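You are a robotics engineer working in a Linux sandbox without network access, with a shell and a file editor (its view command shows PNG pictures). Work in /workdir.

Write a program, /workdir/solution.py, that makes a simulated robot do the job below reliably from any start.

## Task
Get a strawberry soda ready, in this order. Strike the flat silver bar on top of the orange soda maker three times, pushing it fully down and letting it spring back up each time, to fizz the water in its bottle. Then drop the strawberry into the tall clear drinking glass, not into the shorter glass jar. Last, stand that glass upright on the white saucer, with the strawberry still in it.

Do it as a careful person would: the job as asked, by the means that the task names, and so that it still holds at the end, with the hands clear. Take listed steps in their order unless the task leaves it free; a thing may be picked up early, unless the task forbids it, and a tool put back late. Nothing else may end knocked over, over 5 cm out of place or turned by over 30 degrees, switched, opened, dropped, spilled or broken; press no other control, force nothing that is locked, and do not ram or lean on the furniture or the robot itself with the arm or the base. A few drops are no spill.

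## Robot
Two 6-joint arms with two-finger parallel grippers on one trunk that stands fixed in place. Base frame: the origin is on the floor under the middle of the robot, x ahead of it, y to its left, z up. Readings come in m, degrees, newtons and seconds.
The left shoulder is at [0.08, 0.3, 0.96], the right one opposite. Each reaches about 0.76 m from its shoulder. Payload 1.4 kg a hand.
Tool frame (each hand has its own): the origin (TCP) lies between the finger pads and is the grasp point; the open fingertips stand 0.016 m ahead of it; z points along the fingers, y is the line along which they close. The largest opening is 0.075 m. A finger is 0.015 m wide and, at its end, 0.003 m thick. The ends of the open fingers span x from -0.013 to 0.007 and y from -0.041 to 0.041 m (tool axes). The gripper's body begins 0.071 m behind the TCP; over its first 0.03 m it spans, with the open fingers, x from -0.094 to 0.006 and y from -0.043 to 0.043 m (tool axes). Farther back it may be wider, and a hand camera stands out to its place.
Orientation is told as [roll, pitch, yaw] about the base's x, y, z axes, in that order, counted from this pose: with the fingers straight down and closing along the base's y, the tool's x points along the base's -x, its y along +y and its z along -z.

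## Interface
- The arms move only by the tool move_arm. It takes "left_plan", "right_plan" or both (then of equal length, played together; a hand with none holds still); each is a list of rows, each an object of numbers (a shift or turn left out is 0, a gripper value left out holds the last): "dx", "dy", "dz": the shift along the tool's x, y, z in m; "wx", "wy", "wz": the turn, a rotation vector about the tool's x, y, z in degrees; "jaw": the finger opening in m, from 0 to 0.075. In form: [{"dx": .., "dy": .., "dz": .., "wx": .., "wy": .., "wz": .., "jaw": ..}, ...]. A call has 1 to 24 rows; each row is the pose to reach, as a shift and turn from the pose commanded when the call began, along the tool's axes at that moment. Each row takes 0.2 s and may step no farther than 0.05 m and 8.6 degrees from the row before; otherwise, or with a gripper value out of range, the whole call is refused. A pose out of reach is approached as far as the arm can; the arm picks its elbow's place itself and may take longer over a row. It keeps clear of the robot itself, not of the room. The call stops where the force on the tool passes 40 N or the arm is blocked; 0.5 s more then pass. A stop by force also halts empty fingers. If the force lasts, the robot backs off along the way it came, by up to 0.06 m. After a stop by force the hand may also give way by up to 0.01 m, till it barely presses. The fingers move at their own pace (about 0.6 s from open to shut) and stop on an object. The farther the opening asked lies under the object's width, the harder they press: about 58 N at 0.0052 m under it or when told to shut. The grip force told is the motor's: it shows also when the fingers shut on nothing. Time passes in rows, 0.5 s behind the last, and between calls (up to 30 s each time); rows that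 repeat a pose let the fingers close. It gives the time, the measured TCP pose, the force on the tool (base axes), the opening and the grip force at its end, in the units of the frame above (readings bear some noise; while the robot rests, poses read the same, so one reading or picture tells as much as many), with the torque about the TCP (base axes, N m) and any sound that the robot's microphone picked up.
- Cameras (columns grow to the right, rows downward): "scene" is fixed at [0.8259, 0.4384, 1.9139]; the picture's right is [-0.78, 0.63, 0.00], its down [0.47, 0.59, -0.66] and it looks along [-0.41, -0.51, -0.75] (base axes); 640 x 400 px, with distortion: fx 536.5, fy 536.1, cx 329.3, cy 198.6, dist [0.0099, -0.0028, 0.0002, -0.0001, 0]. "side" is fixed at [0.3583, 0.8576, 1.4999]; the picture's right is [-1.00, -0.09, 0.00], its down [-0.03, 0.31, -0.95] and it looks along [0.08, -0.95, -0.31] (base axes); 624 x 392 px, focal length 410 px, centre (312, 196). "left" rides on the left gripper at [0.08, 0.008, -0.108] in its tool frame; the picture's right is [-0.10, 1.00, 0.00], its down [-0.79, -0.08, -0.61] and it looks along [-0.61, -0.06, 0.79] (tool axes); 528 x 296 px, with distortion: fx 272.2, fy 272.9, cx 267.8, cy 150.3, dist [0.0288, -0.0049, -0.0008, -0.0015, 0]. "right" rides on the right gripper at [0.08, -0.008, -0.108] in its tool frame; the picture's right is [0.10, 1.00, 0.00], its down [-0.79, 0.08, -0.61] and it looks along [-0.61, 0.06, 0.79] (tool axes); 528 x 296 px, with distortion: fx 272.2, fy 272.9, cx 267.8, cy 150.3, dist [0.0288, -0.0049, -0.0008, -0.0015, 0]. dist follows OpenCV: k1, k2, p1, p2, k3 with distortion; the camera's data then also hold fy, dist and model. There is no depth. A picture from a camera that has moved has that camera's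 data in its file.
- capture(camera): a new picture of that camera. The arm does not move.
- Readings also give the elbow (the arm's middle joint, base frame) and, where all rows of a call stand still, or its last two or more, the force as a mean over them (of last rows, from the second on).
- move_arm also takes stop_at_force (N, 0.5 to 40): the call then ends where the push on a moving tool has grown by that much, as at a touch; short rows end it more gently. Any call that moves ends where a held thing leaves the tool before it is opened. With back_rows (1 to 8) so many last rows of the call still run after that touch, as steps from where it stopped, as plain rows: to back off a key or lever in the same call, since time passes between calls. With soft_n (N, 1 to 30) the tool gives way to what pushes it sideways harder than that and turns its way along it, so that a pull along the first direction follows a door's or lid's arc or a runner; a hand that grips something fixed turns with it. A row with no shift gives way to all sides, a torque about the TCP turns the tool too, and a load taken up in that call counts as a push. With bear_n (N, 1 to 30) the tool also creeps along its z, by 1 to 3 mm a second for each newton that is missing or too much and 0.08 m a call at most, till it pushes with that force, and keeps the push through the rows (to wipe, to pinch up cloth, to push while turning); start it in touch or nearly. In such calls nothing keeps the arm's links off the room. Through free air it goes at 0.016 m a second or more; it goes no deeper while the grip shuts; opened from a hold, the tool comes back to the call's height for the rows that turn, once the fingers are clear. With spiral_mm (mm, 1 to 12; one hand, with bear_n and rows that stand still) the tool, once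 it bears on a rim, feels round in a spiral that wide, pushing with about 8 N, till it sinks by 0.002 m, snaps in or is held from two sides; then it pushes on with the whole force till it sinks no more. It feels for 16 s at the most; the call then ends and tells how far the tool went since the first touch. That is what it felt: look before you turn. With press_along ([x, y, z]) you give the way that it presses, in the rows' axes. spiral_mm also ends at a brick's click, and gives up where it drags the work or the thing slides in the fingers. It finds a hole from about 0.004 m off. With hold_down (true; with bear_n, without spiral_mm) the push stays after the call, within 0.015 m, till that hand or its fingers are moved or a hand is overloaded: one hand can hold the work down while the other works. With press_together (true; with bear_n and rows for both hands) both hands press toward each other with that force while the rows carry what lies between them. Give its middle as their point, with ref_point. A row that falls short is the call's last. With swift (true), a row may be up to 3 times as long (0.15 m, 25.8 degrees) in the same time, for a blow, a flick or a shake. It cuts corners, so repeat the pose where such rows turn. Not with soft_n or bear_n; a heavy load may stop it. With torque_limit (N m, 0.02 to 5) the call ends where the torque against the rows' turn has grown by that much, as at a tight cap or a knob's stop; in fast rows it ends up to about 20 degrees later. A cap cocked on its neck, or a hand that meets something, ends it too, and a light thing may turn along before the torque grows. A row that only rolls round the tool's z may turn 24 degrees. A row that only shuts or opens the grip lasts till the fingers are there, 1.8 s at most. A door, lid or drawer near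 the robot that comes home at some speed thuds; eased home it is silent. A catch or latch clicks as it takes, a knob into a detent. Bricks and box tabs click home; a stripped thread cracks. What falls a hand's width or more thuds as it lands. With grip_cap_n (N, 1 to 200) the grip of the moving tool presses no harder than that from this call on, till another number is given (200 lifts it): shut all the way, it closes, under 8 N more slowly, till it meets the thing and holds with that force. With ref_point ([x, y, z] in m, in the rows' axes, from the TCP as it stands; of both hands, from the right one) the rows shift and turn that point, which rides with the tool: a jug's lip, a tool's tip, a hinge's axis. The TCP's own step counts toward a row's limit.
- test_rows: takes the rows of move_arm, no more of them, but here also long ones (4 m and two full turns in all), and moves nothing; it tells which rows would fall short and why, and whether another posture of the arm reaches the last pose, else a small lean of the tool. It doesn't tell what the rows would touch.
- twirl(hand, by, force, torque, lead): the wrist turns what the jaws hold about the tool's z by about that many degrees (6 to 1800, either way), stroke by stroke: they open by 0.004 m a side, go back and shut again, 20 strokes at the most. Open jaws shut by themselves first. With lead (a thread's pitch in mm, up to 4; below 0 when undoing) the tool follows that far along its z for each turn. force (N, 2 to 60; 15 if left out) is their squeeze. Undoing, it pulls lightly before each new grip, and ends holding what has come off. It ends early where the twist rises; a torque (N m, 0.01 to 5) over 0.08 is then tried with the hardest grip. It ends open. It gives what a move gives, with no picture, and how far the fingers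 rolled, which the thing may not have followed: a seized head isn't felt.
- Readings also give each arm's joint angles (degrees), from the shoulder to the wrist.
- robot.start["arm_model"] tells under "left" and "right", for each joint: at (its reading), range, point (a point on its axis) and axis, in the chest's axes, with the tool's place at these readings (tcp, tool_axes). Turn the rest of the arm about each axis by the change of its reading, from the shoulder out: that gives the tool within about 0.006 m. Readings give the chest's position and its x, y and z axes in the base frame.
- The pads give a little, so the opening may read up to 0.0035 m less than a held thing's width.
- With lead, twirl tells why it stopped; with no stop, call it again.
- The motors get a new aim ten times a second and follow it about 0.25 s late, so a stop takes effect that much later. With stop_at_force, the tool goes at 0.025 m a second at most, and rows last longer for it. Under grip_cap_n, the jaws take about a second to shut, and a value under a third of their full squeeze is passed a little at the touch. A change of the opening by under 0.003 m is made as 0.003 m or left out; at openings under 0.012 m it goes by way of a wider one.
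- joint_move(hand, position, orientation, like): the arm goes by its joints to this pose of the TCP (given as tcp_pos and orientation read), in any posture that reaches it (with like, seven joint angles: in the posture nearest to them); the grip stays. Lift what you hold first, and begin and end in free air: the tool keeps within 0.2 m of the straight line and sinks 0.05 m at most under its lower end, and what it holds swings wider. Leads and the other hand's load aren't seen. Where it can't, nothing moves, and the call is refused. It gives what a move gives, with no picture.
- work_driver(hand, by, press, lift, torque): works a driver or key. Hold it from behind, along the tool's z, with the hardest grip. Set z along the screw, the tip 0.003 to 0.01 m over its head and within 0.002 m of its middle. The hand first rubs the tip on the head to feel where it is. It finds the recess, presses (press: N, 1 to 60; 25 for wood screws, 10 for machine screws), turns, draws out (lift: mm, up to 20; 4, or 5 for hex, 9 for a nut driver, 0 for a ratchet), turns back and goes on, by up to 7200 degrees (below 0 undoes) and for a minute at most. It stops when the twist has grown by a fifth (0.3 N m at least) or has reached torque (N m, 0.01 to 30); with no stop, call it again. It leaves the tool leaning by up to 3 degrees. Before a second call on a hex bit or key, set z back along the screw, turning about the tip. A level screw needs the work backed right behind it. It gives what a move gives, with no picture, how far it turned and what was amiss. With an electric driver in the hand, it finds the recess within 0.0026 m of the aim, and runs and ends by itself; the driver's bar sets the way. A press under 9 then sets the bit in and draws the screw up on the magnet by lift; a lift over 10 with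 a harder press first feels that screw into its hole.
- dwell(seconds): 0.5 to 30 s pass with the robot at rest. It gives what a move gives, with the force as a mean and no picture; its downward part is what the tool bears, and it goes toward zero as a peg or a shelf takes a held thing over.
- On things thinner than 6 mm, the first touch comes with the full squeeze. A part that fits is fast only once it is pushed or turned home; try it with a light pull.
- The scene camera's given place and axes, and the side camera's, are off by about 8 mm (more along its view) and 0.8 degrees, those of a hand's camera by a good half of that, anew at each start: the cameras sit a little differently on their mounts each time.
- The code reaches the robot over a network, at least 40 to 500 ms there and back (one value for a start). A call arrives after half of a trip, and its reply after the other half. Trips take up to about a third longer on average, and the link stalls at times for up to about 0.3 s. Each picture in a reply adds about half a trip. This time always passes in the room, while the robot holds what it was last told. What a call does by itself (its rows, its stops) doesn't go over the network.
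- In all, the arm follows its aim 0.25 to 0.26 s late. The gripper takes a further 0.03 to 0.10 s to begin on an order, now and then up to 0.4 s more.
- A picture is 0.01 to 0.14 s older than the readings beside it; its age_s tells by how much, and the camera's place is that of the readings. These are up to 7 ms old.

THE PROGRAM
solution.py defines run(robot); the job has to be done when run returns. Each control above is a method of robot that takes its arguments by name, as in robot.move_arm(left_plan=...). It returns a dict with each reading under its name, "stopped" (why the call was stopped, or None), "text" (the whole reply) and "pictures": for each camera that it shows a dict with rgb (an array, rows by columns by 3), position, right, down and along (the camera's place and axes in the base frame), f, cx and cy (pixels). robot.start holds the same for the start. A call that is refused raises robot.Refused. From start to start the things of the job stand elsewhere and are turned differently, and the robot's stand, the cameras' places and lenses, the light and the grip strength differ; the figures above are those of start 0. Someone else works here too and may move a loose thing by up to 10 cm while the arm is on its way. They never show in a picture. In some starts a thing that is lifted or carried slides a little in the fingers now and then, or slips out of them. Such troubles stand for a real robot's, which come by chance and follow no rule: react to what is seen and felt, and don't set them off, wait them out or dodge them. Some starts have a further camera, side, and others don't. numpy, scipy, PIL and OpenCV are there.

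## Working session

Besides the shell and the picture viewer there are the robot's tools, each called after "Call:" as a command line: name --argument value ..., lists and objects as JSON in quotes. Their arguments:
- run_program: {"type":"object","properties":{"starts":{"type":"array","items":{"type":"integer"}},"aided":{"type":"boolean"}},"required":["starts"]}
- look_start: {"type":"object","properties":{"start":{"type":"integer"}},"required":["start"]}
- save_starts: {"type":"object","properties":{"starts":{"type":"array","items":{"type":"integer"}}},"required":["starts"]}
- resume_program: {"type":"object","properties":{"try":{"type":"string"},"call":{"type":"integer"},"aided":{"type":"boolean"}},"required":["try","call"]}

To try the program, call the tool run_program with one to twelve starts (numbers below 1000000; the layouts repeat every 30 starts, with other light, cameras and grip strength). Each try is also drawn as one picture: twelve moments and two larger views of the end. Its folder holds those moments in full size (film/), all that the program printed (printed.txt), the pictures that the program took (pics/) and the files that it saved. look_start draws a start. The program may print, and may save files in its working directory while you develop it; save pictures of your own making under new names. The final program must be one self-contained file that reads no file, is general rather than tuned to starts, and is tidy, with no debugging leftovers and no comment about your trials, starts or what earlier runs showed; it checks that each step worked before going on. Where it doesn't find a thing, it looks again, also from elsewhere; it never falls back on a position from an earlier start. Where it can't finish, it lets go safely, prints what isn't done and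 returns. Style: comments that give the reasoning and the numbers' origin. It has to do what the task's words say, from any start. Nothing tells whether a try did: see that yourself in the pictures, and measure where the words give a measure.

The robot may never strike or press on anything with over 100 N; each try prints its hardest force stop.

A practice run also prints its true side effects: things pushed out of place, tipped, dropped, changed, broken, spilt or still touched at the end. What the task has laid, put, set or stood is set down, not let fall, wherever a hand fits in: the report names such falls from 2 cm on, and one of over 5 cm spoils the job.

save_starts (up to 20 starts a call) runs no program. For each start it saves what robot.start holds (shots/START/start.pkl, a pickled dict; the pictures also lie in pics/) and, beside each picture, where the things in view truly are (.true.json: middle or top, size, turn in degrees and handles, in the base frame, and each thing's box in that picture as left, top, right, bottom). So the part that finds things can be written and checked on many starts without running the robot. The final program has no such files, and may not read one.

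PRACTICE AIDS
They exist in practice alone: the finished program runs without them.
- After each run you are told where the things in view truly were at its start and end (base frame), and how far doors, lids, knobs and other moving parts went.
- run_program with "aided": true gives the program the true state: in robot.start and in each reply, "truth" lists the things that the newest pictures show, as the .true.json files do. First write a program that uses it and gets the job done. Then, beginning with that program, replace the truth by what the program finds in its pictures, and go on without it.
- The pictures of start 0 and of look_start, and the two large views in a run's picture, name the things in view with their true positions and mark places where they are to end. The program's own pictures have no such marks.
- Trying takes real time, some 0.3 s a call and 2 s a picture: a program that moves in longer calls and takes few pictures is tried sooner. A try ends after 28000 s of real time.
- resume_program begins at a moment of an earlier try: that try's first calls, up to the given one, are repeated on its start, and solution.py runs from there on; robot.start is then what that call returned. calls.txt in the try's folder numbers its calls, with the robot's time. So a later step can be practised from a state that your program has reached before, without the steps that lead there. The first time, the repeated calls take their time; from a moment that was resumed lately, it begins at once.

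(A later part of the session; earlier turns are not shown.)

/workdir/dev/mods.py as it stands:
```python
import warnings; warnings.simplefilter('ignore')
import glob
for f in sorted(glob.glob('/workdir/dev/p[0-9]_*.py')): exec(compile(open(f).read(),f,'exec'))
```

```bash
cd /workdir/dev && cat p3_arm.py
```

```text
# ---------------------------------------------------------------------------------------------
# The arms. A hand's pose is (place of the TCP, tool axes as columns).
# ---------------------------------------------------------------------------------------------

FINGERS_DOWN = np.diag([-1.0, 1.0, -1.0])
CAMERA_AT = np.array([0.08, 0.0, -0.108])  # tool frame
TRAVEL_HEIGHT = 1.055                      # of the TCP: the fingertips pass 0.04 over the glass
WIDE_OPEN = 0.075

# From the robot's arm_model: first axis to shoulder, upper arm, forearm (set off from the elbow's
# zero by BEND), the link between the wrist's pitch and yaw, and that yaw axis in the tool frame.
SHOULDER, UPPER_ARM, FOREARM, BEND, WRIST_LINK = 0.02, 0.264, 0.2522, np.radians(13.76), 0.074
WRIST_AT = np.array([-0.0438, 0.0, -0.1664])
# Joint ranges, less room for the corrections that come on top of a plan. The elbow's least angle
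# keeps the arm from being stretched straight.
JOINTS_LOW = np.radians([-100, -70, 35, -83, -75, -108])
JOINTS_HIGH = np.radians([100, 105, 163, 83, 75, 108])

# One finger as the hand's camera sees it: (x, y beyond its inner face, z) in the tool frame.
FINGER_INNER = np.array([(-0.004, 0.0004, 0.016), (-0.013, -0.0012, 0.0), (-0.024, -0.0004, -0.0125),
                         (-0.035, 0.0012, -0.025), (-0.06, 0.0016, -0.04)])
FINGER_OUTER = np.array([(0.004, 0.0046, 0.015), (0.0045, 0.0066, 0.0), (0.005, 0.0122, -0.02),
                         (0.006, 0.0198, -0.04)])
FINGER_TIP = np.array([(0.003, 0.0, 0.016), (0.003, 0.003, 0.016)])
FINGER_ROOT = np.array([(x, y, -0.06) for x in (0.007, -0.08) for y in (0.0, 0.026)])


def toward(heading):
    return np.array([np.cos(np.radians(heading)), np.sin(np.radians(heading)), 0.0])


def attitude(heading, tilt):
    """Tool axes with a level grip, the fingers raised by `tilt` degrees from down toward `heading`."""
    return Rotation.from_euler("ZY", [heading, -tilt], degrees=True).as_matrix() @ FINGERS_DOWN


def heading_and_tilt(axes):
    heading = np.degrees(np.arctan2(-axes[0, 1], axes[1, 1]))
    return heading, np.degrees(np.arctan2(axes[:, 2] @ toward(heading), -axes[2, 2]))


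def turn_between(axes, other):
    """The rotation vector from one set of axes to another, in the former."""
    return Rotation.from_matrix(axes.T @ other).as_rotvec()


def straight(start, end, pace):
    """Poses on a straight line, at most `pace` apart and turning 190 degrees for each m of it."""
    turn = turn_between(start[1], end[1])
    count = int(np.ceil(max(np.linalg.norm(end[0] - start[0]), 0.3 * np.linalg.norm(turn), 1e-6) / pace))
    return [(start[0] + part * (end[0] - start[0]), start[1] @ Rotation.from_rotvec(part * turn).as_matrix())
            for part in np.arange(1, count + 1) / count]


def along(corners, count):
    """Evenly spaced points of a broken line."""
    way = np.r_[0, np.cumsum(np.linalg.norm(np.diff(corners, axis=0), axis=1))]
    return np.stack([np.interp(np.linspace(0, way[-1], count), way, column) for column in corners.T], 1)


def on_fingers(points, gap):
    """Points of the one finger, placed on each of the two."""
    return [(points + [0, gap / 2, 0]) * [1, hand, 1] for hand in (1, -1)]


def hand_points(gap):
    """Points all over the hand, in the tool frame: fingers, body and wrist, camera on its stalk."""
    finger = np.vstack([along(FINGER_INNER, 9), along(FINGER_OUTER, 7), FINGER_ROOT])
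    body = list(itertools.product(np.linspace(-0.094, 0.006, 6), np.linspace(-0.05, 0.05, 5), (-0.071, -0.1, -0.14)))
    stalk = along(np.array([(0.0, 0.0, -0.12), CAMERA_AT]), 5)
    return np.vstack([*on_fingers(finger, gap), body, stalk, block(CAMERA_AT - 0.02, CAMERA_AT + 0.02, 0.01)])


class Setback(Exception):
    """This attempt has failed; the step starts again from a fresh look."""


class Arm:
    """One arm. Its joints are soft, so it keeps apart what it was told (aim) and where it is."""

    def __init__(self, robot, side):
        self.robot, self.side, self.base = robot, side, BASES[side]
        self.outward = 1 if side == "left" else -1
        self.mount_error = np.zeros(3)  # where the camera sits, less where it is said to; tool frame
        self.load = None                # the name of what it holds
        self.read(robot.start)
        self.aim = self.place, self.axes

    def read(self, reply):
        self.place = np.array(reply[self.side + "_tcp_pos"], float)
        self.axes = Rotation.from_euler("xyz", reply[self.side + "_orientation"], degrees=True).as_matrix() @ FINGERS_DOWN
        self.gap = reply[self.side + "_finger_gap"]

    # Geometry

    def heading_to(self, place):
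        return np.degrees(np.arctan2(place[1] - self.base[1], place[0] - self.base[0]))

    def joints(self, place, axes):
        """Joint angles for a pose, elbow up. Beyond reach, those of the stretched arm."""
        wrist, fingers = place + axes @ WRIST_AT - self.base, axes[:, 2]
        out = unit(flat(wrist))
        across = np.cross(UP, out)
        pitch = np.arctan2(fingers @ out, fingers[2]) % (2 * np.pi)
        link = np.sin(pitch) * out + np.cos(pitch) * UP
        ahead, above = wrist @ out - WRIST_LINK * np.sin(pitch) - SHOULDER, wrist[2] - WRIST_LINK * np.cos(pitch)
        elbow = np.arccos(np.clip((ahead ** 2 + above ** 2 - UPPER_ARM ** 2 - FOREARM ** 2)
                                  / (2 * UPPER_ARM * FOREARM), -1, 1))
        shoulder = np.arctan2(ahead, above) - np.arctan2(FOREARM * np.sin(elbow), UPPER_ARM + FOREARM * np.cos(elbow))
        yaw = np.arcsin(np.clip(fingers @ across, -1, 1))
        unrolled = across * np.cos(yaw) - link * np.sin(yaw)
        roll = np.arctan2(np.cross(unrolled, axes[:, 1]) @ fingers, unrolled @ axes[:, 1])
        return np.array([np.arctan2(out[1], out[0]), shoulder, elbow + BEND, pitch - shoulder - elbow - BEND, yaw, roll])

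    def pose_at(self, joints):
        swing, shoulder, elbow, wrist, yaw, roll = joints
        out = toward(np.degrees(swing))
        upper, fore, link = (np.sin(angle) * out + np.cos(angle) * UP
                             for angle in (shoulder, shoulder + elbow - BEND, shoulder + elbow + wrist))
        fingers = link * np.cos(yaw) + np.cross(UP, out) * np.sin(yaw)
        unrolled = np.cross(UP, out) * np.cos(yaw) - link * np.sin(yaw)
        closing = unrolled * np.cos(roll) + np.cross(fingers, unrolled) * np.sin(roll)
        axes = np.stack([np.cross(closing, fingers), closing, fingers], 1)
        return self.base + SHOULDER * out + UPPER_ARM * upper + FOREARM * fore + WRIST_LINK * link - axes @ WRIST_AT, axes

    def reaches(self, place, axes):
        joints = self.joints(place, axes)
        return bool(np.all((JOINTS_LOW < joints) & (joints < JOINTS_HIGH)))

    def steepest(self, place, heading, least_tilt):
        """The pose here with the least tilt that is in reach (raised fingers reach farther), or None."""
        poses = ((place, attitude(heading, tilt)) for tilt in np.arange(least_tilt, 121, 5))
        return next((pose for pose in poses if self.reaches(*pose)), None)

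    def over(self, place, axes):
        """The pose at travelling height straight above this one, or None."""
        heading, tilt = heading_and_tilt(axes)
        return (self.steepest(flat(place) + TRAVEL_HEIGHT * UP, heading, tilt)
                or self.steepest(flat(place) + TRAVEL_HEIGHT * UP, self.heading_to(place), 20))

    def drawn_in(self, heading):
        """A pose from which the arm can swing round clear of all that stands on the counter."""
        return self.base + 0.25 * toward(heading) + 0.15 * UP, attitude(heading, 25)

    # Moving

    def follow(self, poses, jaw=None, **options):
        """Aim at the poses in turn, and give the last reply. Only a blow may end in a stop."""
        for first in range(0, len(poses), 24):
            batch, (origin, axes) = poses[first:first + 24], self.aim
            rows = [dict(zip(("dx", "dy", "dz", "wx", "wy", "wz"),
                             map(float, [*axes.T @ (place - origin), *np.degrees(turn_between(axes, turned))])),
                         **({} if jaw is None else {"jaw": float(jaw)})) for place, turned in batch]
            reply = self.robot.move_arm(**{self.side + "_plan": rows}, **options)
            self.read(reply)
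            # After a stop, or a row that fell short, the robot aims at where the hand has got to.
            cut_short = reply["stopped"] or "out of reach" in reply["text"]
            self.aim = (self.place, self.axes) if cut_short else batch[-1]
            if self.load and (self.gap < self.held_gap - 0.01 or "left the tool" in (reply["stopped"] or "")):
                lost, self.load = self.load, None
                raise Setback(f"the {lost} slipped out of the fingers")
            if reply["stopped"] and not options.get("swift"):
                raise Setback(reply["stopped"])
        return reply

    def line(self, place, axes, pace=0.03, **options):
        return self.follow(straight(self.aim, (place, axes), pace), **options)

    def swing(self, place, axes, pace=0.04, **options):
        """Go by even turns of the joints: unlike a straight line, that never leaves the arm's reach."""
        start, end = self.joints(*self.aim), self.joints(place, axes)
        for count in itertools.count(1):
            poses = [self.aim] + [self.pose_at(joints) for joints in np.linspace(start, end, count + 1)[1:]]
            if all(len(straight(a, b, pace)) == 1 for a, b in zip(poses, poses[1:])):
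                return self.follow(poses[1:], **options)

    def glide(self, place, axes, **options):
        """Go straight, which keeps the height and stays over the counter, if all the way is in reach."""
        in_reach = all(self.reaches(*pose) for pose in straight(self.aim, (place, axes), 0.03))
        return (self.line if in_reach else self.swing)(place, axes, **options)

    def shift(self, place, axes=None, pace=0.02, **options):
        """Move the aim by what the hand lacks to this pose, which makes up for its sag."""
        turned = self.aim[1] if axes is None else axes @ self.axes.T @ self.aim[1]
        return self.line(self.aim[0] + place - self.place, turned, pace, **options)

    def settle(self, place, axes=None, within=0.002):
        """Shift till the hand is there; the joints' friction swallows part of each small move."""
        for _ in range(6):
            if np.linalg.norm(place - self.place) > within:
                self.shift(place, axes)

    def grip(self, name, force, least, most):
        """Shut the fingers on a thing whose width is between `least` and `most`."""
        self.follow([self.aim], 0.0, grip_cap_n=force)
        note(name, 'gap', self.gap)  #DEV
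        if not least < self.gap < most:
            raise Setback(f"the fingers missed the {name}")
        self.load, self.held_gap = name, self.gap

    def release(self, jaw):
        self.load = None
        self.follow([self.aim], jaw)

    # Seeing

    def snapshot(self):
        return self.robot.capture(camera=self.side)["pictures"][self.side], self.place, self.axes, self.gap

    def view(self, picture, place, axes, gap):
        picture = {**picture, "position": picture["position"] + axes @ self.mount_error}
        view = View(picture, doubt=0.055)  # the hand is turned 2 to 6 degrees off its reading
        for finger in on_fingers(np.vstack([FINGER_INNER, FINGER_OUTER, FINGER_ROOT]), gap):
            view.hide(place + finger @ axes.T)
        return view

    def look(self):
        return self.view(*self.snapshot())

    def calibrate(self, snapshots):
        """Find where the camera sits on the hand, from the edges of the dark fingers."""
        views = [(View(picture), *rest) for picture, *rest in snapshots]
        edges = ((along(FINGER_INNER, 16), (0, 1, 0)), (along(FINGER_OUTER, 20), (0, -1, 0)),
                 (along(FINGER_TIP, 3), (0, 0, -1)))

        def score(errors, width):
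            steps = [view.step("light", view.edge(place + (points - errors[:, None]) @ axes.T,
                                                  axes @ (np.array(inward) * [1, hand, 1])), width)
                     for view, place, axes, gap in views for curve, inward in edges
                     for hand, points in zip((1, -1), on_fingers(curve, gap))]
            return np.tanh(-np.nan_to_num(np.hstack(steps)) / 0.8).mean(1)

        self.mount_error = refine(score, [np.zeros(3)], [0.006] * 3, [8, 4, 2, 1.5])[0]
```

```bash
cd /workdir/dev && head -c 28000 p4_job.py
```

```text
# ---------------------------------------------------------------------------------------------
# The job
# ---------------------------------------------------------------------------------------------

class Unfinished(Exception):
    """The job can't be taken further."""


MAKER, BERRY, GLASS, SAUCER = "soda maker", "strawberry", "glass", "saucer"
FINDERS = {MAKER: find_makers, BERRY: find_berries, GLASS: find_glasses, SAUCER: find_saucers}
ENOUGH = {MAKER: 0.55, BERRY: 0.5, GLASS: 0.37, SAUCER: 0.4}  # the least scores that count as seen
SIZES = {GLASS: (GLASS_RADIUS, GLASS_HEIGHT), SAUCER: (SAUCER_RADIUS, SAUCER_HEIGHT)}
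COUNTER_MIDDLE = np.array([0.5, 0.0, COUNTER])
NUDGED = 0.14  # how far from its last place a thing is sought: someone's 0.1 m, and our own error

BERRY_JAW = 0.05
BERRY_PAD = np.array([-0.001, 0.0, 0.008])  # the spot of the pads that takes the berry; tool frame
BERRY_WAIST = 0.013                         # its height then, which leaves the tips 0.004 off the counter
GLASS_WAIST = 0.062  # over the glass's centre of weight, and the gripper's body clears the rim by 0.012
CARRY_LIFT = 2 * SAUCER_HEIGHT  # clears the saucer even if the glass slides by 0.02, yet is no long fall


@dataclass
class Hold:
    """How the glass sits in the hand."""
    foot: np.ndarray     # its foot, in the tool frame
    tilt: float          # the hand's tilt that keeps it upright
    berry: float = None  # how high over the foot the top of the berry in it was first seen

    def pose(self, place, heading):
        """The hand's pose that has the glass upright with its foot at this place."""
        axes = attitude(heading, self.tilt)
        return place - axes @ self.foot, axes

    def watch(self, arm):
        """Follow the glass as it slides. That hardly shows on the glass, but well on the berry in it."""
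        view, foot = arm.look(), arm.place + arm.axes @ self.foot
        ray = over_berry(view)
        level = view.eye[2] + apart(view.eye, foot) * ray[2] / np.linalg.norm(flat(ray)) - foot[2]
        if self.berry is None:
            self.berry = level
        self.foot = self.foot + (level - self.berry) * UP @ arm.axes
        note('watch', level - self.berry, self.foot, arm.gap, view=view, found=[])  #DEV


class Job:
    def __init__(self, robot):
        self.robot = robot
        self.arms = [Arm(robot, side) for side in BASES]
        self.working = None  # the arm that is out; the other is parked
        self.places = {}     # where each thing was last seen
        self.leads = {}      # where the last survey puts the things that no close look has found yet
        self.surveys = 0
        self.strikes = 0
        self.berry_in = False
        self.hold = None

    # Getting about

    def rise(self, arm):
        if arm.place[2] < TRAVEL_HEIGHT - 0.025:
            arm.line(*(arm.over(arm.place, arm.axes) or arm.drawn_in(arm.heading_to(arm.place))))

    def park(self):
        arm = self.working
        self.rise(arm)
        arm.swing(*arm.drawn_in(arm.heading_to(arm.place)))
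        arm.swing(*arm.drawn_in(35 * arm.outward))
        self.working = None

    def travel(self, arm, place, axes, jaw=WIDE_OPEN):
        """Take a hand to a pose at travelling height or above."""
        if self.working not in (None, arm):
            self.park()
        self.working = arm
        self.rise(arm)
        here, there = arm.heading_to(arm.place), arm.heading_to(place)
        if max(arm.place[2], place[2]) > TRAVEL_HEIGHT + 0.1:  # to or from the bar
            arm.swing(*arm.drawn_in(here))
            arm.swing(*arm.drawn_in(there))
        arm.glide(place, axes, jaw=None if arm.load else jaw)

    def nearest(self, place):
        return min(self.arms, key=lambda arm: apart(arm.base, place))

    def clearance(self, arm, poses, gap, *others):
        """The least room between the hand at these poses and the soda maker, its own arm or these things."""
        maker = self.places[MAKER]
        # Upright cylinders, as (place, radius, height over the counter).
        around = [(maker + [-0.05, 0, 0], 0.095, 0.02), (maker + [-0.05, 0, 0], 0.055, 0.365),
                  (maker + [0.06, 0, 0], 0.06, 0.365), (arm.base, 0.05, 0.35)]
        around += [(self.places[name], *SIZES[name]) for name in others]
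        points = np.vstack([place + hand_points(gap) @ axes.T for place, axes in poses])
        return min(np.maximum(apart(points, place) - radius, points[:, 2] - COUNTER - height).min()
                   for place, radius, height in around)

    def free_spots(self, *others):
        """Places clear of these things and as far out as glass and saucer, from the middle outward."""
        ahead = (self.places[GLASS][0] + self.places[SAUCER][0]) / 2
        spots = (np.array([ahead, aside, COUNTER]) for aside in sorted(np.arange(-0.3, 0.31, 0.02), key=abs))
        return [spot for spot in spots if all(apart(spot, self.places[name]) > 0.13 for name in others)]

    # Looking

    def survey(self):
        """Sweep the counter with each hand's camera, and list where the things may be."""
        views = []
        for arm in self.arms:
            snapshots = []
            for heading in ((10, -20, -45), (25, -5, -33))[self.surveys % 2]:
                self.travel(arm, *arm.drawn_in(heading * arm.outward))
                snapshots.append(arm.snapshot())
            # Each pose of the arms hides another part of the counter from the fixed cameras.
            views += [View(self.robot.capture(camera=camera)["pictures"][camera])
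                      for camera in ("scene", "side") if camera in self.robot.start["pictures"]]
            if not self.surveys:
                arm.calibrate(snapshots)
            views += [arm.view(*snapshot) for snapshot in snapshots]
        self.surveys += 1
        for view in views: note('survey', view=view, found=[])  #DEV
        for name, find in FINDERS.items():
            if name not in self.places:
                seen = [sighting for view in views for sighting in find(view, COUNTER_MIDDLE, 0.6)
                        if sighting.score > ENOUGH[name] and not (name == GLASS and is_jar(view, sighting))]
                self.leads[name] = self.agree(seen, ENOUGH[name])
        note('leads', self.leads)  #DEV

    @staticmethod
    def agree(sightings, enough):
        """Places that the sightings point to, those with the most support first."""
        places = np.array([sighting.place for sighting in sightings]).reshape(-1, 3)
        weights = np.array([max(sighting.score - enough, 0) ** 2 for sighting in sightings])
        close = apart(places[:, None], places[None]) < 0.06
        leads = []
        while weights.any() and len(leads) < 3:
            members = close[np.argmax(close @ weights)]
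            leads.append(flat(np.average(places, 0, weights * members)) + COUNTER * UP)
            weights[members] = 0
        return leads

    def vantage(self, arm, name, place):
        """A pose whose camera has the thing whole in view, between and just under the fingertips."""
        heading = arm.heading_to(place)
        if name == MAKER:
            return arm.steepest(place + BAR_END - 0.24 * toward(heading) - 0.04 * UP, heading, 50) or arm.drawn_in(heading)
        middle, off_fingers = (GLASS_HEIGHT / 2, 24 if arm.load else 28) if name == GLASS else (0.015, 23)
        for tilt in range(15, 56, 5):
            axes = attitude(heading, tilt)
            camera = axes @ CAMERA_AT
            back = (TRAVEL_HEIGHT + camera[2] - COUNTER - middle) * np.tan(np.radians(tilt + off_fingers))
            pose = flat(place - camera) - back * toward(heading) + TRAVEL_HEIGHT * UP, axes
            if arm.reaches(*pose):
                return pose
        return arm.drawn_in(heading)

    def spot(self, view, name, near, reach=NUDGED):
        """The thing in this picture, or None. Its place is kept."""
        found = FINDERS[name](view, near, reach)
        if name == GLASS and name not in self.places:
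            found = [glass for glass in found if not is_jar(view, glass)]
        note(name, [(s.place.round(3).tolist(), round(s.score, 2), round(s.share, 2)) for s in found[:2]], view=view, found=found)  #DEV
        found = rescue(view, name, near, reach, found)  #DEV
        if not found or found[0].score < ENOUGH[name] * max(found[0].share, 0.5):
            return None
        self.places[name] = found[0].place
        return found[0]

    def expect(self, view, name, near, within):
        """The thing, which has to be where the move that is under way was planned for."""
        seen = self.spot(view, name, near)
        if not seen or apart(seen.place, near) > within:
            raise Setback(f"the {name} isn't where it was")
        return seen

    def guesses(self, name):
        """Where to look for a thing: at its last place, then where one survey after another points."""
        last = self.places.get(name)
        if last is not None:
            yield last
            yield last - 0.08 * unit(flat(last - self.nearest(last).base))  # it may lie under the hand
            del self.places[name]
        for _ in range(2):
            if name not in self.leads:
                self.survey()
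            yield from self.leads.pop(name)
        if last is not None:
            self.places[name] = last

    def inspect(self, name, arm=None):
        """Go and see the thing from close by. Gives its sighting and the view."""
        for guess in self.guesses(name):
            for _ in range(3):
                looker = arm or self.nearest(guess)
                self.travel(looker, *self.vantage(looker, name, guess))
                view = looker.look()
                seen = self.spot(view, name, guess)
                if not seen:
                    break
                if apart(seen.place, guess) < 0.035:
                    return seen, view
                guess = seen.place
        raise Unfinished(f"the {name} is nowhere to be seen")

    def get_ready(self):
        for arm in self.arms:
            # The hands may hang in front of the counter's edge, so first straight up.
            arm.line(flat(arm.place) - [0.005, 0, 0] + max(arm.place[2], 1.01) * UP, attitude(0, 5))
            self.working = arm
            self.park()
        for name in (SAUCER, BERRY, GLASS):
            self.inspect(name)
        return True

    # Fizzing

    def fizz(self):
        maker, _ = self.inspect(MAKER)
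        arm, heading = self.working, self.working.heading_to(maker.point(BAR_END))
        # A second look from just before the bar, where the hand's wrong tilt hardly matters.
        before = arm.steepest(maker.point(BAR_END) - 0.1 * toward(heading) - 0.015 * UP, heading, 65)
        if before is None:
            raise Unfinished("the bar is out of reach")
        arm.swing(*before, jaw=0.05)
        bar = self.expect(arm.look(), MAKER, maker.place, 0.06).point(BAR_END)
        # The fingers point a little up, so that their flat undersides meet the bar at its very end.
        # They are aimed 0.058 over it, of which the stretched arm's sag takes up to 0.025, and
        # overlap it by 0.034, or by less if the arm is too short.
        for beyond in (0.008, 0.002, -0.004):
            raised = arm.steepest(bar + beyond * toward(heading) + 0.058 * UP, heading, 100)
            if raised and heading_and_tilt(raised[1])[1] < 118:
                break
        if raised is None:
            raise Unfinished("the bar is out of reach")
        note('beyond', beyond)  #DEV
        # Nearly shut, so that the bar can't pass between them.
        arm.swing(bar - 0.07 * toward(heading) + 0.033 * UP, attitude(heading, 90), jaw=0.02)
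        bottom = bar[2]
        try:
            while self.strikes < 3:
                bottom = self.strike(arm, raised, bottom)
        finally:
            arm.line(arm.place - 0.08 * toward(heading), attitude(heading, 90))
        return True

    def strike(self, arm, raised, bottom):
        """One blow to the bar's stop, where the hand should read about `bottom`. Gives what it did read."""
        heading, tilt = heading_and_tilt(raised[1])
        # Coming in from before the bar makes sure that it has been free to spring right up.
        arm.line(raised[0] - 0.05 * toward(heading), raised[1])
        arm.line(*raised)
        note('up', arm.place[2] - bottom, 'lever', lever())  #DEV
        # The bar stops 0.02 down and needs some 5 N there. The soft arm gives that when it is held
        # back by 0.055, while its wrist yields by 10 degrees. From 0.075 on, it calls itself blocked.
        down = flat(raised[0]) + (bottom - 0.057) * UP, attitude(heading, tilt - 10)
        replies = [arm.follow(straight(raised, down, 0.14) + [down], swift=True)]
        note('strike', tilt, arm.place[2] - down[0][2], bottom - arm.place[2], 'lever', lever())  #DEV
        if not replies[0]["stopped"] and arm.place[2] < down[0][2] + 0.06:
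            replies.append(arm.follow([(flat(down[0]) + (arm.place[2] - 0.065) * UP, down[1])], swift=True))
            note('deeper', bottom - arm.place[2], 'lever', lever())  #DEV
        bottom = arm.place[2]
        if bottom < raised[0][2] - 0.1:
            raise Setback("the fingers went past the bar")
        clicked = any("click" in reply["text"] for reply in replies)
        self.strikes += clicked
        arm.line(*raised, pace=0.045)
        if not clicked:
            raise Setback("the bar didn't click")
        return bottom

    # The strawberry

    def plan_berry_grip(self, arms, berry):
        """The best (arm, gripping pose, pose just before it) that keeps the hand off the other things."""
        others = [GLASS, SAUCER] if apart(berry, self.places[SAUCER]) > SAUCER_RADIUS else [GLASS]
        best, least = None, np.inf
        for arm, swerve, tilt in itertools.product(arms, range(-105, 106, 15), range(0, 51, 5)):
            axes = attitude(arm.heading_to(berry) + swerve, tilt)
            grip = berry + BERRY_WAIST * UP - axes @ BERRY_PAD, axes
            before = grip[0] - 0.04 * axes[:, 2], axes
            cost = abs(swerve) / 90 + abs(tilt - 20) / 45 + 5 * max(apart(arm.base, self.places[GLASS]) - 0.5, 0)
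            if cost > least or not (arm.reaches(*grip) and arm.reaches(*before) and arm.over(*before)):
                continue
            way = [grip, *straight(grip, before, 0.02), *straight(before, arm.over(*before), 0.03)]
            room = self.clearance(arm, way, BERRY_JAW, *others)
            cost += 100 * max(0.025 - room, 0)
            if room > 0.002 and cost < least:
                best, least = (arm, grip, before), cost
        return best

    def pick_berry(self):
        plan = self.plan_berry_grip(self.arms, self.places[BERRY])
        berry, _ = self.inspect(BERRY, plan and plan[0])
        if apart(berry.place, self.places[GLASS]) < GLASS_RADIUS:
            raise Setback("the strawberry seems to be in the glass after all")
        plan = self.plan_berry_grip([self.working], berry.place) or self.plan_berry_grip(self.arms, berry.place)
        if plan is None:
            self.put_glass_aside()
            raise Setback("no hand can get at the strawberry")
        arm, grip, before = plan
        note('berry plan', arm.side, heading_and_tilt(grip[1]), arm.heading_to(grip[0]))  #DEV
        self.travel(arm, *arm.over(*before), jaw=BERRY_JAW)
        arm.line(before[0] + 0.01 * UP, before[1])
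        for back in (0.02, 0.0):
            seen = self.expect(arm.look(), BERRY, berry.place, 0.03)
            arm.settle(grip[0] + seen.place - berry.place - back * grip[1][:, 2], within=0.002 + back / 10)
        # 4 N holds its few grams well and stays under the 7 N that would dent it.
        arm.grip(BERRY, 4, 0.018, 0.036)
        # Straight up at first, for the counter's edge may be close behind it.
        arm.shift(arm.place + 0.03 * UP, pace=0.015)

    def lay_berry(self, arm, spots):
        """Lay the berry on the first of these spots that the hand gets at."""
        for spot in spots:
            plan = self.plan_berry_grip([arm], spot)
            if plan:
                _, grip, before = plan
                self.travel(arm, *arm.over(*before))
                arm.line(*before)
                arm.settle(grip[0] + 0.005 * UP, within=0.004)
                arm.release(BERRY_JAW)
                self.places[BERRY] = spot
                return
        raise Unfinished("there is no room to lay the strawberry down")

    def release_berry(self, arm):
        """Bring the berry just over the rim and let go, if the glass is still seen under it."""
        glass, _ = self.inspect(GLASS, arm)
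        heading = arm.heading_to(glass.place)
        # At 25 degrees or more, the gripper's body hardly juts out beyond the glass.
        pose = arm.steepest(flat(glass.point(GLASS_HEIGHT * UP)) + (TRAVEL_HEIGHT + 0.01) * UP, heading, 25)
        if pose is None or heading_and_tilt(pose[1])[1] > 75:
            self.lay_berry(arm, self.free_spots(GLASS, SAUCER))
            raise Setback("the glass is out of this arm's reach")
        arm.glide(*pose)
        arm.settle(glass.point((GLASS_HEIGHT + 0.035) * UP) - arm.axes @ BERRY_PAD, within=0.003)
        glass = self.expect(arm.look(), GLASS, glass.place, 0.025)
        arm.settle(glass.point((GLASS_HEIGHT + 0.035) * UP) - arm.axes @ BERRY_PAD, within=0.005)
        arm.release(arm.gap + 0.015)

    def see_berry_in(self, glass, view):
        self.berry_in = False
        for berry in find_berries(view, glass.place, 0.1):
            # Where the line of sight meets the level at which a berry lies in the glass. Inside,
            # that is within 0.014 of the axis; outside, 0.036 or more from it.
            ray, up = berry.place + BERRY_RADIUS * UP - view.eye, glass.axes[:, 2]
            middle = glass.point((GLASS_FLOOR + BERRY_RADIUS) * UP)
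            off = np.linalg.norm(view.eye + ray * ((middle - view.eye) @ up) / (ray @ up) - middle)
            note('in glass?', off, berry.score)  #DEV
            if off < 0.026 and berry.score > 0.3:
                self.berry_in, self.places[BERRY] = True, glass.place
        return self.berry_in

    def drop_berry(self):
        holder = next((arm for arm in self.arms if arm.load), None)
        if holder is None:
            if self.see_berry_in(*self.inspect(GLASS)):
                return True
            self.pick_berry()
        self.release_berry(holder or self.working)
        return False

    # The glass

    def glass_poses(self, arm, foot):
        """The best (gripping pose, pose before it) for a glass that stands or is to stand here, or None."""
        best, least = None, np.inf
        for swerve, tilt in itertools.product(range(-60, 61, 10), (50, 55, 60)):
            heading = arm.heading_to(foot) + swerve
            grip = foot + GLASS_WAIST * UP, attitude(heading, tilt)
            before = grip[0] - 0.065 * toward(heading), grip[1]
            cost = abs(swerve) / 40 + abs(tilt - 55) / 10
            # Sagging under the glass, the hand is aimed up to 0.025 higher than it carries.
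            if cost > least or not (arm.reaches(grip[0] + (CARRY_LIFT + 0.025) * UP, grip[1])
                                    and arm.reaches(*before) and arm.over(*before)):
                continue
            room = self.clearance(arm, [grip, before], WIDE_OPEN, SAUCER)
            cost += 100 * max(0.02 - room, 0)
            if room > 0.002 and cost < least:
                best, least = (grip, before), cost
        return best

    def carrier(self, goal):
        """The arm that takes the glass there with the least stretch, and its heading there; or None."""
        glass = self.places[GLASS]
        for arm in sorted(self.arms, key=lambda arm: max(apart(arm.base, glass), apart(arm.base, goal))):
            poses = self.glass_poses(arm, glass) and self.glass_poses(arm, goal)
            if poses:
                return arm, heading_and_tilt(poses[0][1])[0]
        return None

    def sight_saucer(self, arm, heading):
        """See the saucer from about the pose that will stand the glass on it, where the arm errs alike."""
        planned = self.places[SAUCER]
        saucer, _ = self.inspect(SAUCER, arm)
        if apart(saucer.place, planned) > 0.04:
            raise Setback("the saucer isn't where it was")
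        for back, swerve in itertools.product((0.075, 0.115), (0, -15, 15, -30, 30)):
            # Any closer or higher, and the saucer leaves the picture.
            low = (saucer.place - back * toward(heading + swerve) + (GLASS_WAIST + 0.015) * UP,
                   attitude(heading + swerve, 55))
            if arm.reaches(*low) and arm.over(*low) and self.clearance(arm, [low], WIDE_OPEN, GLASS) > 0.02:
                self.travel(arm, *arm.over(*low))
                arm.line(*low)
                return self.expect(arm.look(), SAUCER, saucer.place, 0.03)
        return saucer

    def grip_glass(self, arm):
        """Slide the open fingers round the glass, with 0.004 to spare a side, and shut them."""
        planned = self.inspect(GLASS, arm)[0].place
        poses = self.glass_poses(arm, planned)
        if poses is None:
            raise Setback("the glass is out of this arm's reach")
        grip, before = poses
        self.travel(arm, *arm.over(*before))
        arm.line(before[0] + 0.005 * UP, before[1])
        for back in (0.055, 0.04, 0.0):
            glass = self.expect(arm.look(), GLASS, planned, 0.035)
            arm.settle(glass.point(GLASS_WAIST * UP) - back * unit(grip[0] - before[0]), within=0.0015 if back else 0.004)
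        arm.grip(GLASS, 25, 0.06, 0.074)
        # The fingers have centred it between them.
        self.hold = Hold((glass.place - arm.place) @ arm.axes * [1, 0, 1], heading_and_tilt(arm.axes)[1])

    def carry_glass(self, arm, goal, heading):
        """Lift the glass and take it over the goal, in short hops with a look before each."""
        start = flat(arm.place + arm.axes @ self.hold.foot) + self.places[GLASS][2] * UP
        # The appliances stand at the back, so it goes sideways at the nearer of the two distances.
        near, far = sorted((start, goal), key=lambda place: place[0])
        corners = np.array([start, [near[0], far[1], far[2]], goal])
        count = 2 + int(np.abs(goal - start).sum() / 0.06)
        for place, turn in zip(along(corners, count), np.linspace(heading_and_tilt(arm.axes)[0], heading, count)):
            if self.berry_in:
                self.hold.watch(arm)
            arm.settle(*self.hold.pose(place + CARRY_LIFT * UP, turn), within=0.008)

    def lower_glass(self, arm, place, heading):
        """Lower the glass till what is under it has taken its weight."""
        if self.berry_in:
            self.hold.watch(arm)
        arm.settle(*self.hold.pose(place + 0.03 * UP, heading), within=0.003)
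        over, axes = self.hold.pose(place + 0.015 * UP, heading)
        arm.shift(over, axes)
        # The glass weighs the hand down by up to 0.02, so the aim goes on that far after the touch.
        sag = arm.aim[0][2] - arm.place[2]
        for _ in range(14):
            arm.shift(flat(over) + (arm.place[2] - 0.007) * UP, axes)
            note('lower', arm.place[2] - over[2] + 0.015, arm.aim[0] - arm.place, heading_and_tilt(arm.axes), arm.gap)  #DEV
            if arm.aim[0][2] - arm.place[2] < sag - 0.022:
                break

    def leave_glass(self, arm):
        arm.release(WIDE_OPEN)
        arm.shift(arm.place - 0.07 * toward(heading_and_tilt(arm.axes)[0]), pace=0.012)

    def stand_glass(self, arm, spot, heading):
        """Stand the held glass on a bare spot of the counter."""
        self.carry_glass(arm, spot, heading)
        self.lower_glass(arm, spot, heading)
        self.places[GLASS] = spot
        self.leave_glass(arm)

    def put_glass_aside(self):
        """Stand the glass near the middle, where it is in nothing's way and both arms reach it."""
        for spot in self.free_spots(BERRY, SAUCER):
            carrier = self.carrier(spot)
            if carrier:
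                self.grip_glass(carrier[0])
                return self.stand_glass(carrier[0], spot, carrier[1])
        raise Unfinished("no hand can get at the glass")

    def place_glass(self):
        glass, view = self.inspect(GLASS)
        if not self.see_berry_in(glass, view):
            self.persist(self.drop_berry)
            return False
        if apart(glass.place, self.places[SAUCER]) < 0.05:
            # The glass stands flat within 0.014 of the saucer's middle; beyond, it leans on the slope.
            saucer = self.spot(view, SAUCER, glass.place)
            note('on saucer?', saucer and apart(saucer.place, glass.place))  #DEV
            if saucer and apart(saucer.place, glass.place) < 0.014:
                return True
        if not any(self.glass_poses(arm, self.places[SAUCER]) for arm in self.arms):
            raise Unfinished("no hand can get at the saucer")
        carrier = self.carrier(self.places[SAUCER])
        if carrier is None:
            self.put_glass_aside()
            return False
        arm, heading = carrier
        saucer = self.sight_saucer(arm, heading)
        self.grip_glass(arm)
        self.carry_glass(arm, saucer.place, heading)
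        self.lower_glass(arm, saucer.point(SAUCER_FLOOR * UP), heading)
        # Only this low does the camera see the saucer again, half of it and through the glass.
        self.expect(arm.look().trust(saucer), SAUCER, saucer.place, 0.018)
        self.places[GLASS] = self.places[BERRY] = saucer.place
        self.leave_glass(arm)
        return False

    # The whole

    def get_clear(self):
        """After a setback: a held glass goes back, and a low, empty hand draws back the way it came."""
        arm = self.working
        if arm and arm.load == GLASS:
            self.stand_glass(arm, self.places[GLASS], arm.heading_to(self.places[GLASS]))
        elif arm and not arm.load and arm.place[2] < COUNTER + GLASS_HEIGHT:
            if apart(arm.place, self.places[GLASS]) < 0.06 and heading_and_tilt(arm.axes)[1] > 45:
                self.leave_glass(arm)
            else:
                arm.release(np.clip(arm.gap, BERRY_JAW, WIDE_OPEN))
                arm.shift(arm.place - 0.03 * arm.axes[:, 2])

    def persist(self, step):
        """Repeat a step till it sees that it is done."""
        trouble = "it doesn't look done"
        for _ in range(10):
            try:
                if step():
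                    return
            except Setback as setback:
                trouble = setback
                note('SETBACK', setback)  #DEV
                with contextlib.suppress(Setback):
                    self.get_clear()
        raise Unfinished(trouble)

    def finish(self):
        """Put down whatever is held, and take the hands away."""
        for arm in self.arms:
            if arm.load == BERRY:
                self.lay_berry(arm, [self.places[BERRY], *self.free_spots(GLASS, SAUCER)])
        if self.working:
            if self.working.load:
                self.get_clear()
            self.park()
        return True


def run(robot):
    job = Job(robot)
    steps = [("find the things", job.get_ready), ("strike the bar three times", job.fizz),
             ("drop the strawberry into the glass", job.drop_berry),
             ("stand the glass on the saucer", job.place_glass)]
    try:
        while steps:
            job.persist(steps[0][1])
            steps.pop(0)
    except (Unfinished, robot.Refused) as trouble:
        print(f"Not done: {'; '.join(name for name, _ in steps)} ({trouble}).")
    try:
        job.persist(job.finish)
    except (Unfinished, robot.Refused) as trouble:
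        print(f"The hands aren't clear ({trouble}).")
```

```bash
cd /workdir/dev && tail -c +28001 p4_job.py; cat devtail.py build.sh
```

```text
# ---- development harness ----
import pickle, traceback, time
_LOG = []; _T = {}
def _fmt(x):
    if isinstance(x, (float, np.floating)): return f'{x:.4f}'
    if isinstance(x, np.ndarray): return str(x.round(4).tolist())
    if isinstance(x, dict): return '{' + ', '.join(f'{k}: {_fmt(v)}' for k, v in x.items()) + '}'
    if isinstance(x, (list, tuple)): return '[' + ', '.join(map(_fmt, x)) + ']'
    return str(x)
_NAMES = {'glass': 'water glass', 'saucer': 'saucer', 'strawberry': 'strawberry', 'soda maker': 'soda maker lever'}
def note(*a, view=None, found=None):
    extra = ''
    if view is not None:
        _LOG.append(('spot', a[0], dict(eye=view.eye, picture=view.picture, open=np.packbits(view.open), doubt=view.doubt), [vars(f) for f in found], dict(_T)))
        if _NAMES.get(a[0]) in _T: extra = ' true ' + str(_T[_NAMES[a[0]]]['centre'])
    _LOG.append(('note', ' '.join(map(_fmt, a)) + extra))
def lever(): return _T.get('soda maker lever', {}).get('now')
RESCUE = False
def rescue(view, name, near, reach, found):
    if not RESCUE or name not in (GLASS, SAUCER) or _NAMES[name] not in _T: return found
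    c = np.array(_T[_NAMES[name]]['centre']) - [0, 0, 0.055 if name == GLASS else 0.012]
    good = bool(found) and found[0].score >= ENOUGH[name] * max(found[0].share, 0.5)
    if good and apart(found[0].place, c) < 0.04: return found
    if apart(c, near) > 0.04:
        if good: note('RESCUE false', name)
        return []
    note('RESCUE', name); found = FINDERS[name](view, c, 0.02)
    for f in found: f.score = 1
    return found
class _Robot:
    def __init__(s, r): s.r = r; s.start = r.start; s.Refused = r.Refused; s.n = 0; _LOG.append(('call', 'start', {}, r.start)); s.truth(r.start)
    def truth(s, reply): _T.update({t['name']: t for t in reply.get('truth', [])})
    def __getattr__(s, name):
        def call(**kw):
            reply = getattr(s.r, name)(**kw); s.n += 1; s.truth(reply); _LOG.append(('call', name, kw, reply))
            return reply
        return call
_run = run
def run(robot):
    t0 = time.process_time()
    try: _run(_Robot(robot))
    except Exception: print(traceback.format_exc())
    finally:
        print('cpu', round(time.process_time() - t0)); pickle.dump(_LOG, open('log.pkl', 'wb'))
#!/bin/bash
# dev: with harness;  final: without
cd /workdir/dev
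if [ "$1" = final ]; then cat p[0-9]_*.py | grep -v '#DEV' > ../solution.py; else cat p[0-9]_*.py devtail.py > ../solution.py; fi
python3 -c "import ast;ast.parse(open('/workdir/solution.py').read())" && wc -l ../solution.py
```

```bash
cd /workdir/dev && export OMP_NUM_THREADS=1 OPENBLAS_NUM_THREADS=1; cat log.py summ.py show.py; python3 summ.py 014 | cut -c1-220
```

```text
import pickle,sys,numpy as np,glob
def getlog(d):
    d=d if '/' in d else sorted(glob.glob(f'/workdir/runs/*{d}'))[-1]
    return pickle.load(open(d+'/log.pkl','rb'))
if __name__=='__main__':
    L=getlog(sys.argv[1]); full=len(sys.argv)>2; n=-1; lo,hi=(map(int,sys.argv[2:4]) if len(sys.argv)>3 else (0,9999))
    for e in L:
        if e[0]=='call':
            n+=1; r=e[3]
            if e[1]=='move_arm' and lo<=n<=hi:
                side='left' if 'left_plan' in e[2] else 'right'
                ex=[l for l in r['text'].split('\n') if not l.startswith(('left_','right_','chest','time_s')) and 'joints allow' not in l and l.strip() and not l.startswith(('stops so far','stopped in'))]
                if full or ex or r['stopped']: print(f'  #{n} t{r["time_s"]}',side[0],len(e[2][side+'_plan']),r[side+'_tcp_pos'],r[side+'_orientation'],'gap',r[side+'_finger_gap'],r[side+'_grasp_force'],r['stopped'] or '',[x[:150] for x in ex] or '')
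        elif e[0]=='note' and lo<=n<=hi and e[1]!='survey': print(f'#{n}',e[1][:230])
import sys,glob,re,os
from log import *
for d in sorted(glob.glob(f'/workdir/runs/{sys.argv[1]}_*'),key=lambda d:int(d.split('start')[-1])):
    if not os.path.exists(d+'/log.pkl'): continue
    L=getlog(d); n=-1; out=[]; lev=[]; T={}; hist={}
    for e in L:
        if e[0]=='call':
            n+=1; r=e[3]
            for t in r.get('truth',[]):
                if t['name'] in('water glass','saucer','strawberry'):
                    c=np.array(t['centre']); h=hist.setdefault(t['name'],[(n,c)])
                    if np.linalg.norm(c-h[-1][1])>0.0025: h.append((n,c))
            if r.get('stopped'): out.append(f'#{n} STOP '+re.sub(r'.*hand\): |;.*|\(the read.*','',r['stopped'])[:60])
        elif e[0]=='note':
            s=e[1]
            if s.startswith(('strike','deeper')): lev.append(s.split()[-1][:3])
            if s.startswith(('RESCUE','SETBACK','glass gap','on saucer')): out.append(f'#{n} '+s[:50])
    g=hist['water glass']; s=hist['saucer']
    pre=[(k,((c-g[0][1])*1000).round().astype(int).tolist()) for k,c in g[1:] if np.linalg.norm(c-g[0][1])<0.03 and abs(c[2]-g[0][1][2])<0.004][:3]
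    print(d.split('/')[-1],n,'calls; lever',' '.join(lev),'| final',((g[-1][1]-s[-1][1])*1000).round().astype(int).tolist(),'nudged',pre,'\n   ','; '.join(out)[:700], open(d+'/printed.txt').read().strip().replace('\n',' ')[-200:])
import sys
from mods import *
from common import *
from log import getlog
def mkview(d):
    v=View({**d['picture'],'position':d['eye']},d['doubt']); v.open=np.unpackbits(d['open'])[:v.open.size].reshape(v.open.shape).astype(bool); return v
def spots(run):
    n=-1
    for e in getlog(run):
        if e[0]=='call': n+=1
        elif e[0]=='spot': yield (n,)+tuple(e[1:])
def draw(v,name,found,s=1,T=None):
    im=cv2.resize(v.rgb,None,fx=s,fy=s,interpolation=cv2.INTER_CUBIC) if s!=1 else v.rgb.copy()
    for k,f in enumerate(found[:1]):
        f=Sighting(**f) if isinstance(f,dict) else f
        def rg(r,h): a=np.linspace(0,2*np.pi,40); return v.project(f.place+np.c_[r*np.cos(a),r*np.sin(a),np.full(40,h)]@f.axes.T)
        c=(0,255,0)
        if name=='glass': poly(im,rg(.033,.11),c,s); poly(im,rg(.027,.008),c,s)
        elif name=='saucer': poly(im,rg(.07,.023),c,s)
        elif name=='strawberry': poly(im,rg(.0135,.008),c,s)
        elif name=='soda maker':
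            for pts,_ in MAKER_PARTS:
                h=cv2.convexHull(v.project(f.place+pts@f.axes.T).astype(np.float32))[:,0]; poly(im,np.vstack([h,h[:1]]),c,s)
    return im
if __name__=='__main__':
    run=sys.argv[1]; want=list(map(int,sys.argv[2:]))
    ims=[]
    for n,name,d,found,T in spots(run):
        if want and n not in want: continue
        v=mkview(d); ims.append(label(draw(v,name,found),f'{n} {name} '+(f"{found[0]['score']:.2f} {found[0]['share']:.2f}" if found else '-')))
    save('/workdir/dev/o.png',grid(ims,3 if len(ims)>4 else 2))
014_start15 70 calls; lever  | final [78, -257, 43] nudged [] 
     Not done: find the things; strike the bar three times; drop the strawberry into the glass; stand the glass on the saucer (the glass is nowhere to be seen). cpu 76
014_start19 149 calls; lever 6.7 7.3 7.3 7.3 7.1 7.3 | final [5, 1, 49] nudged [] 
    #113 glass gap 0.0633; #147 on saucer? 0.0096 cpu 55
014_start22 146 calls; lever 6.9 7.3 7.3 7.3 7.2 7.3 | final [-1, 1, 49] nudged [] 
    #110 glass gap 0.0672; #144 on saucer? 0.0014 cpu 48
014_start24 149 calls; lever 7.3 7.3 2.0 7.3 2.1 | final [4, 0, 48] nudged [] 
    #49 STOP the force on the tool passed its limit at 40 N ; #54 STOP the arm was blocked (hand on something outside); #112 glass gap 0.0653; #147 on saucer? 0.0070 cpu 43
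014_start25 152 calls; lever 7.3 6.6 7.1 7.3 | final [-2, -5, 50] nudged [] 
    #117 glass gap 0.0655; #150 on saucer? 0.0056 cpu 47
014_start26 152 calls; lever 7.1 6.0 5.2 0.4 | final [3, 5, 48] nudged [(113, [2, 2, 1])] 
    #61 STOP the arm was blocked (hand on something outside); #113 glass gap 0.0641; #150 on saucer? 0.0083 cpu 52
014_start28 312 calls; lever 6.8 7.3 7.3 7.3 2.0 | final [9, -6, 53] nudged [] 
    #60 STOP the force on the tool passed its limit at 40 N ; #123 glass gap 0.0640; #159 on saucer? 0.0251; #170 SETBACK the glass isn't where it was; #175 on saucer? 0.0253; #186 SETBACK the glass isn't where it was; #
014_start29 194 calls; lever 6.9 7.3 6.3 7.3 7.3 7.3 | final [-2, 2, 49] nudged [] 
    #76 SETBACK the strawberry isn't where it was; #106 SETBACK the glass isn't where it was; #112 SETBACK the glass isn't where it was; #152 glass gap 0.0650; #192 on saucer? 0.0027 cpu 50
```

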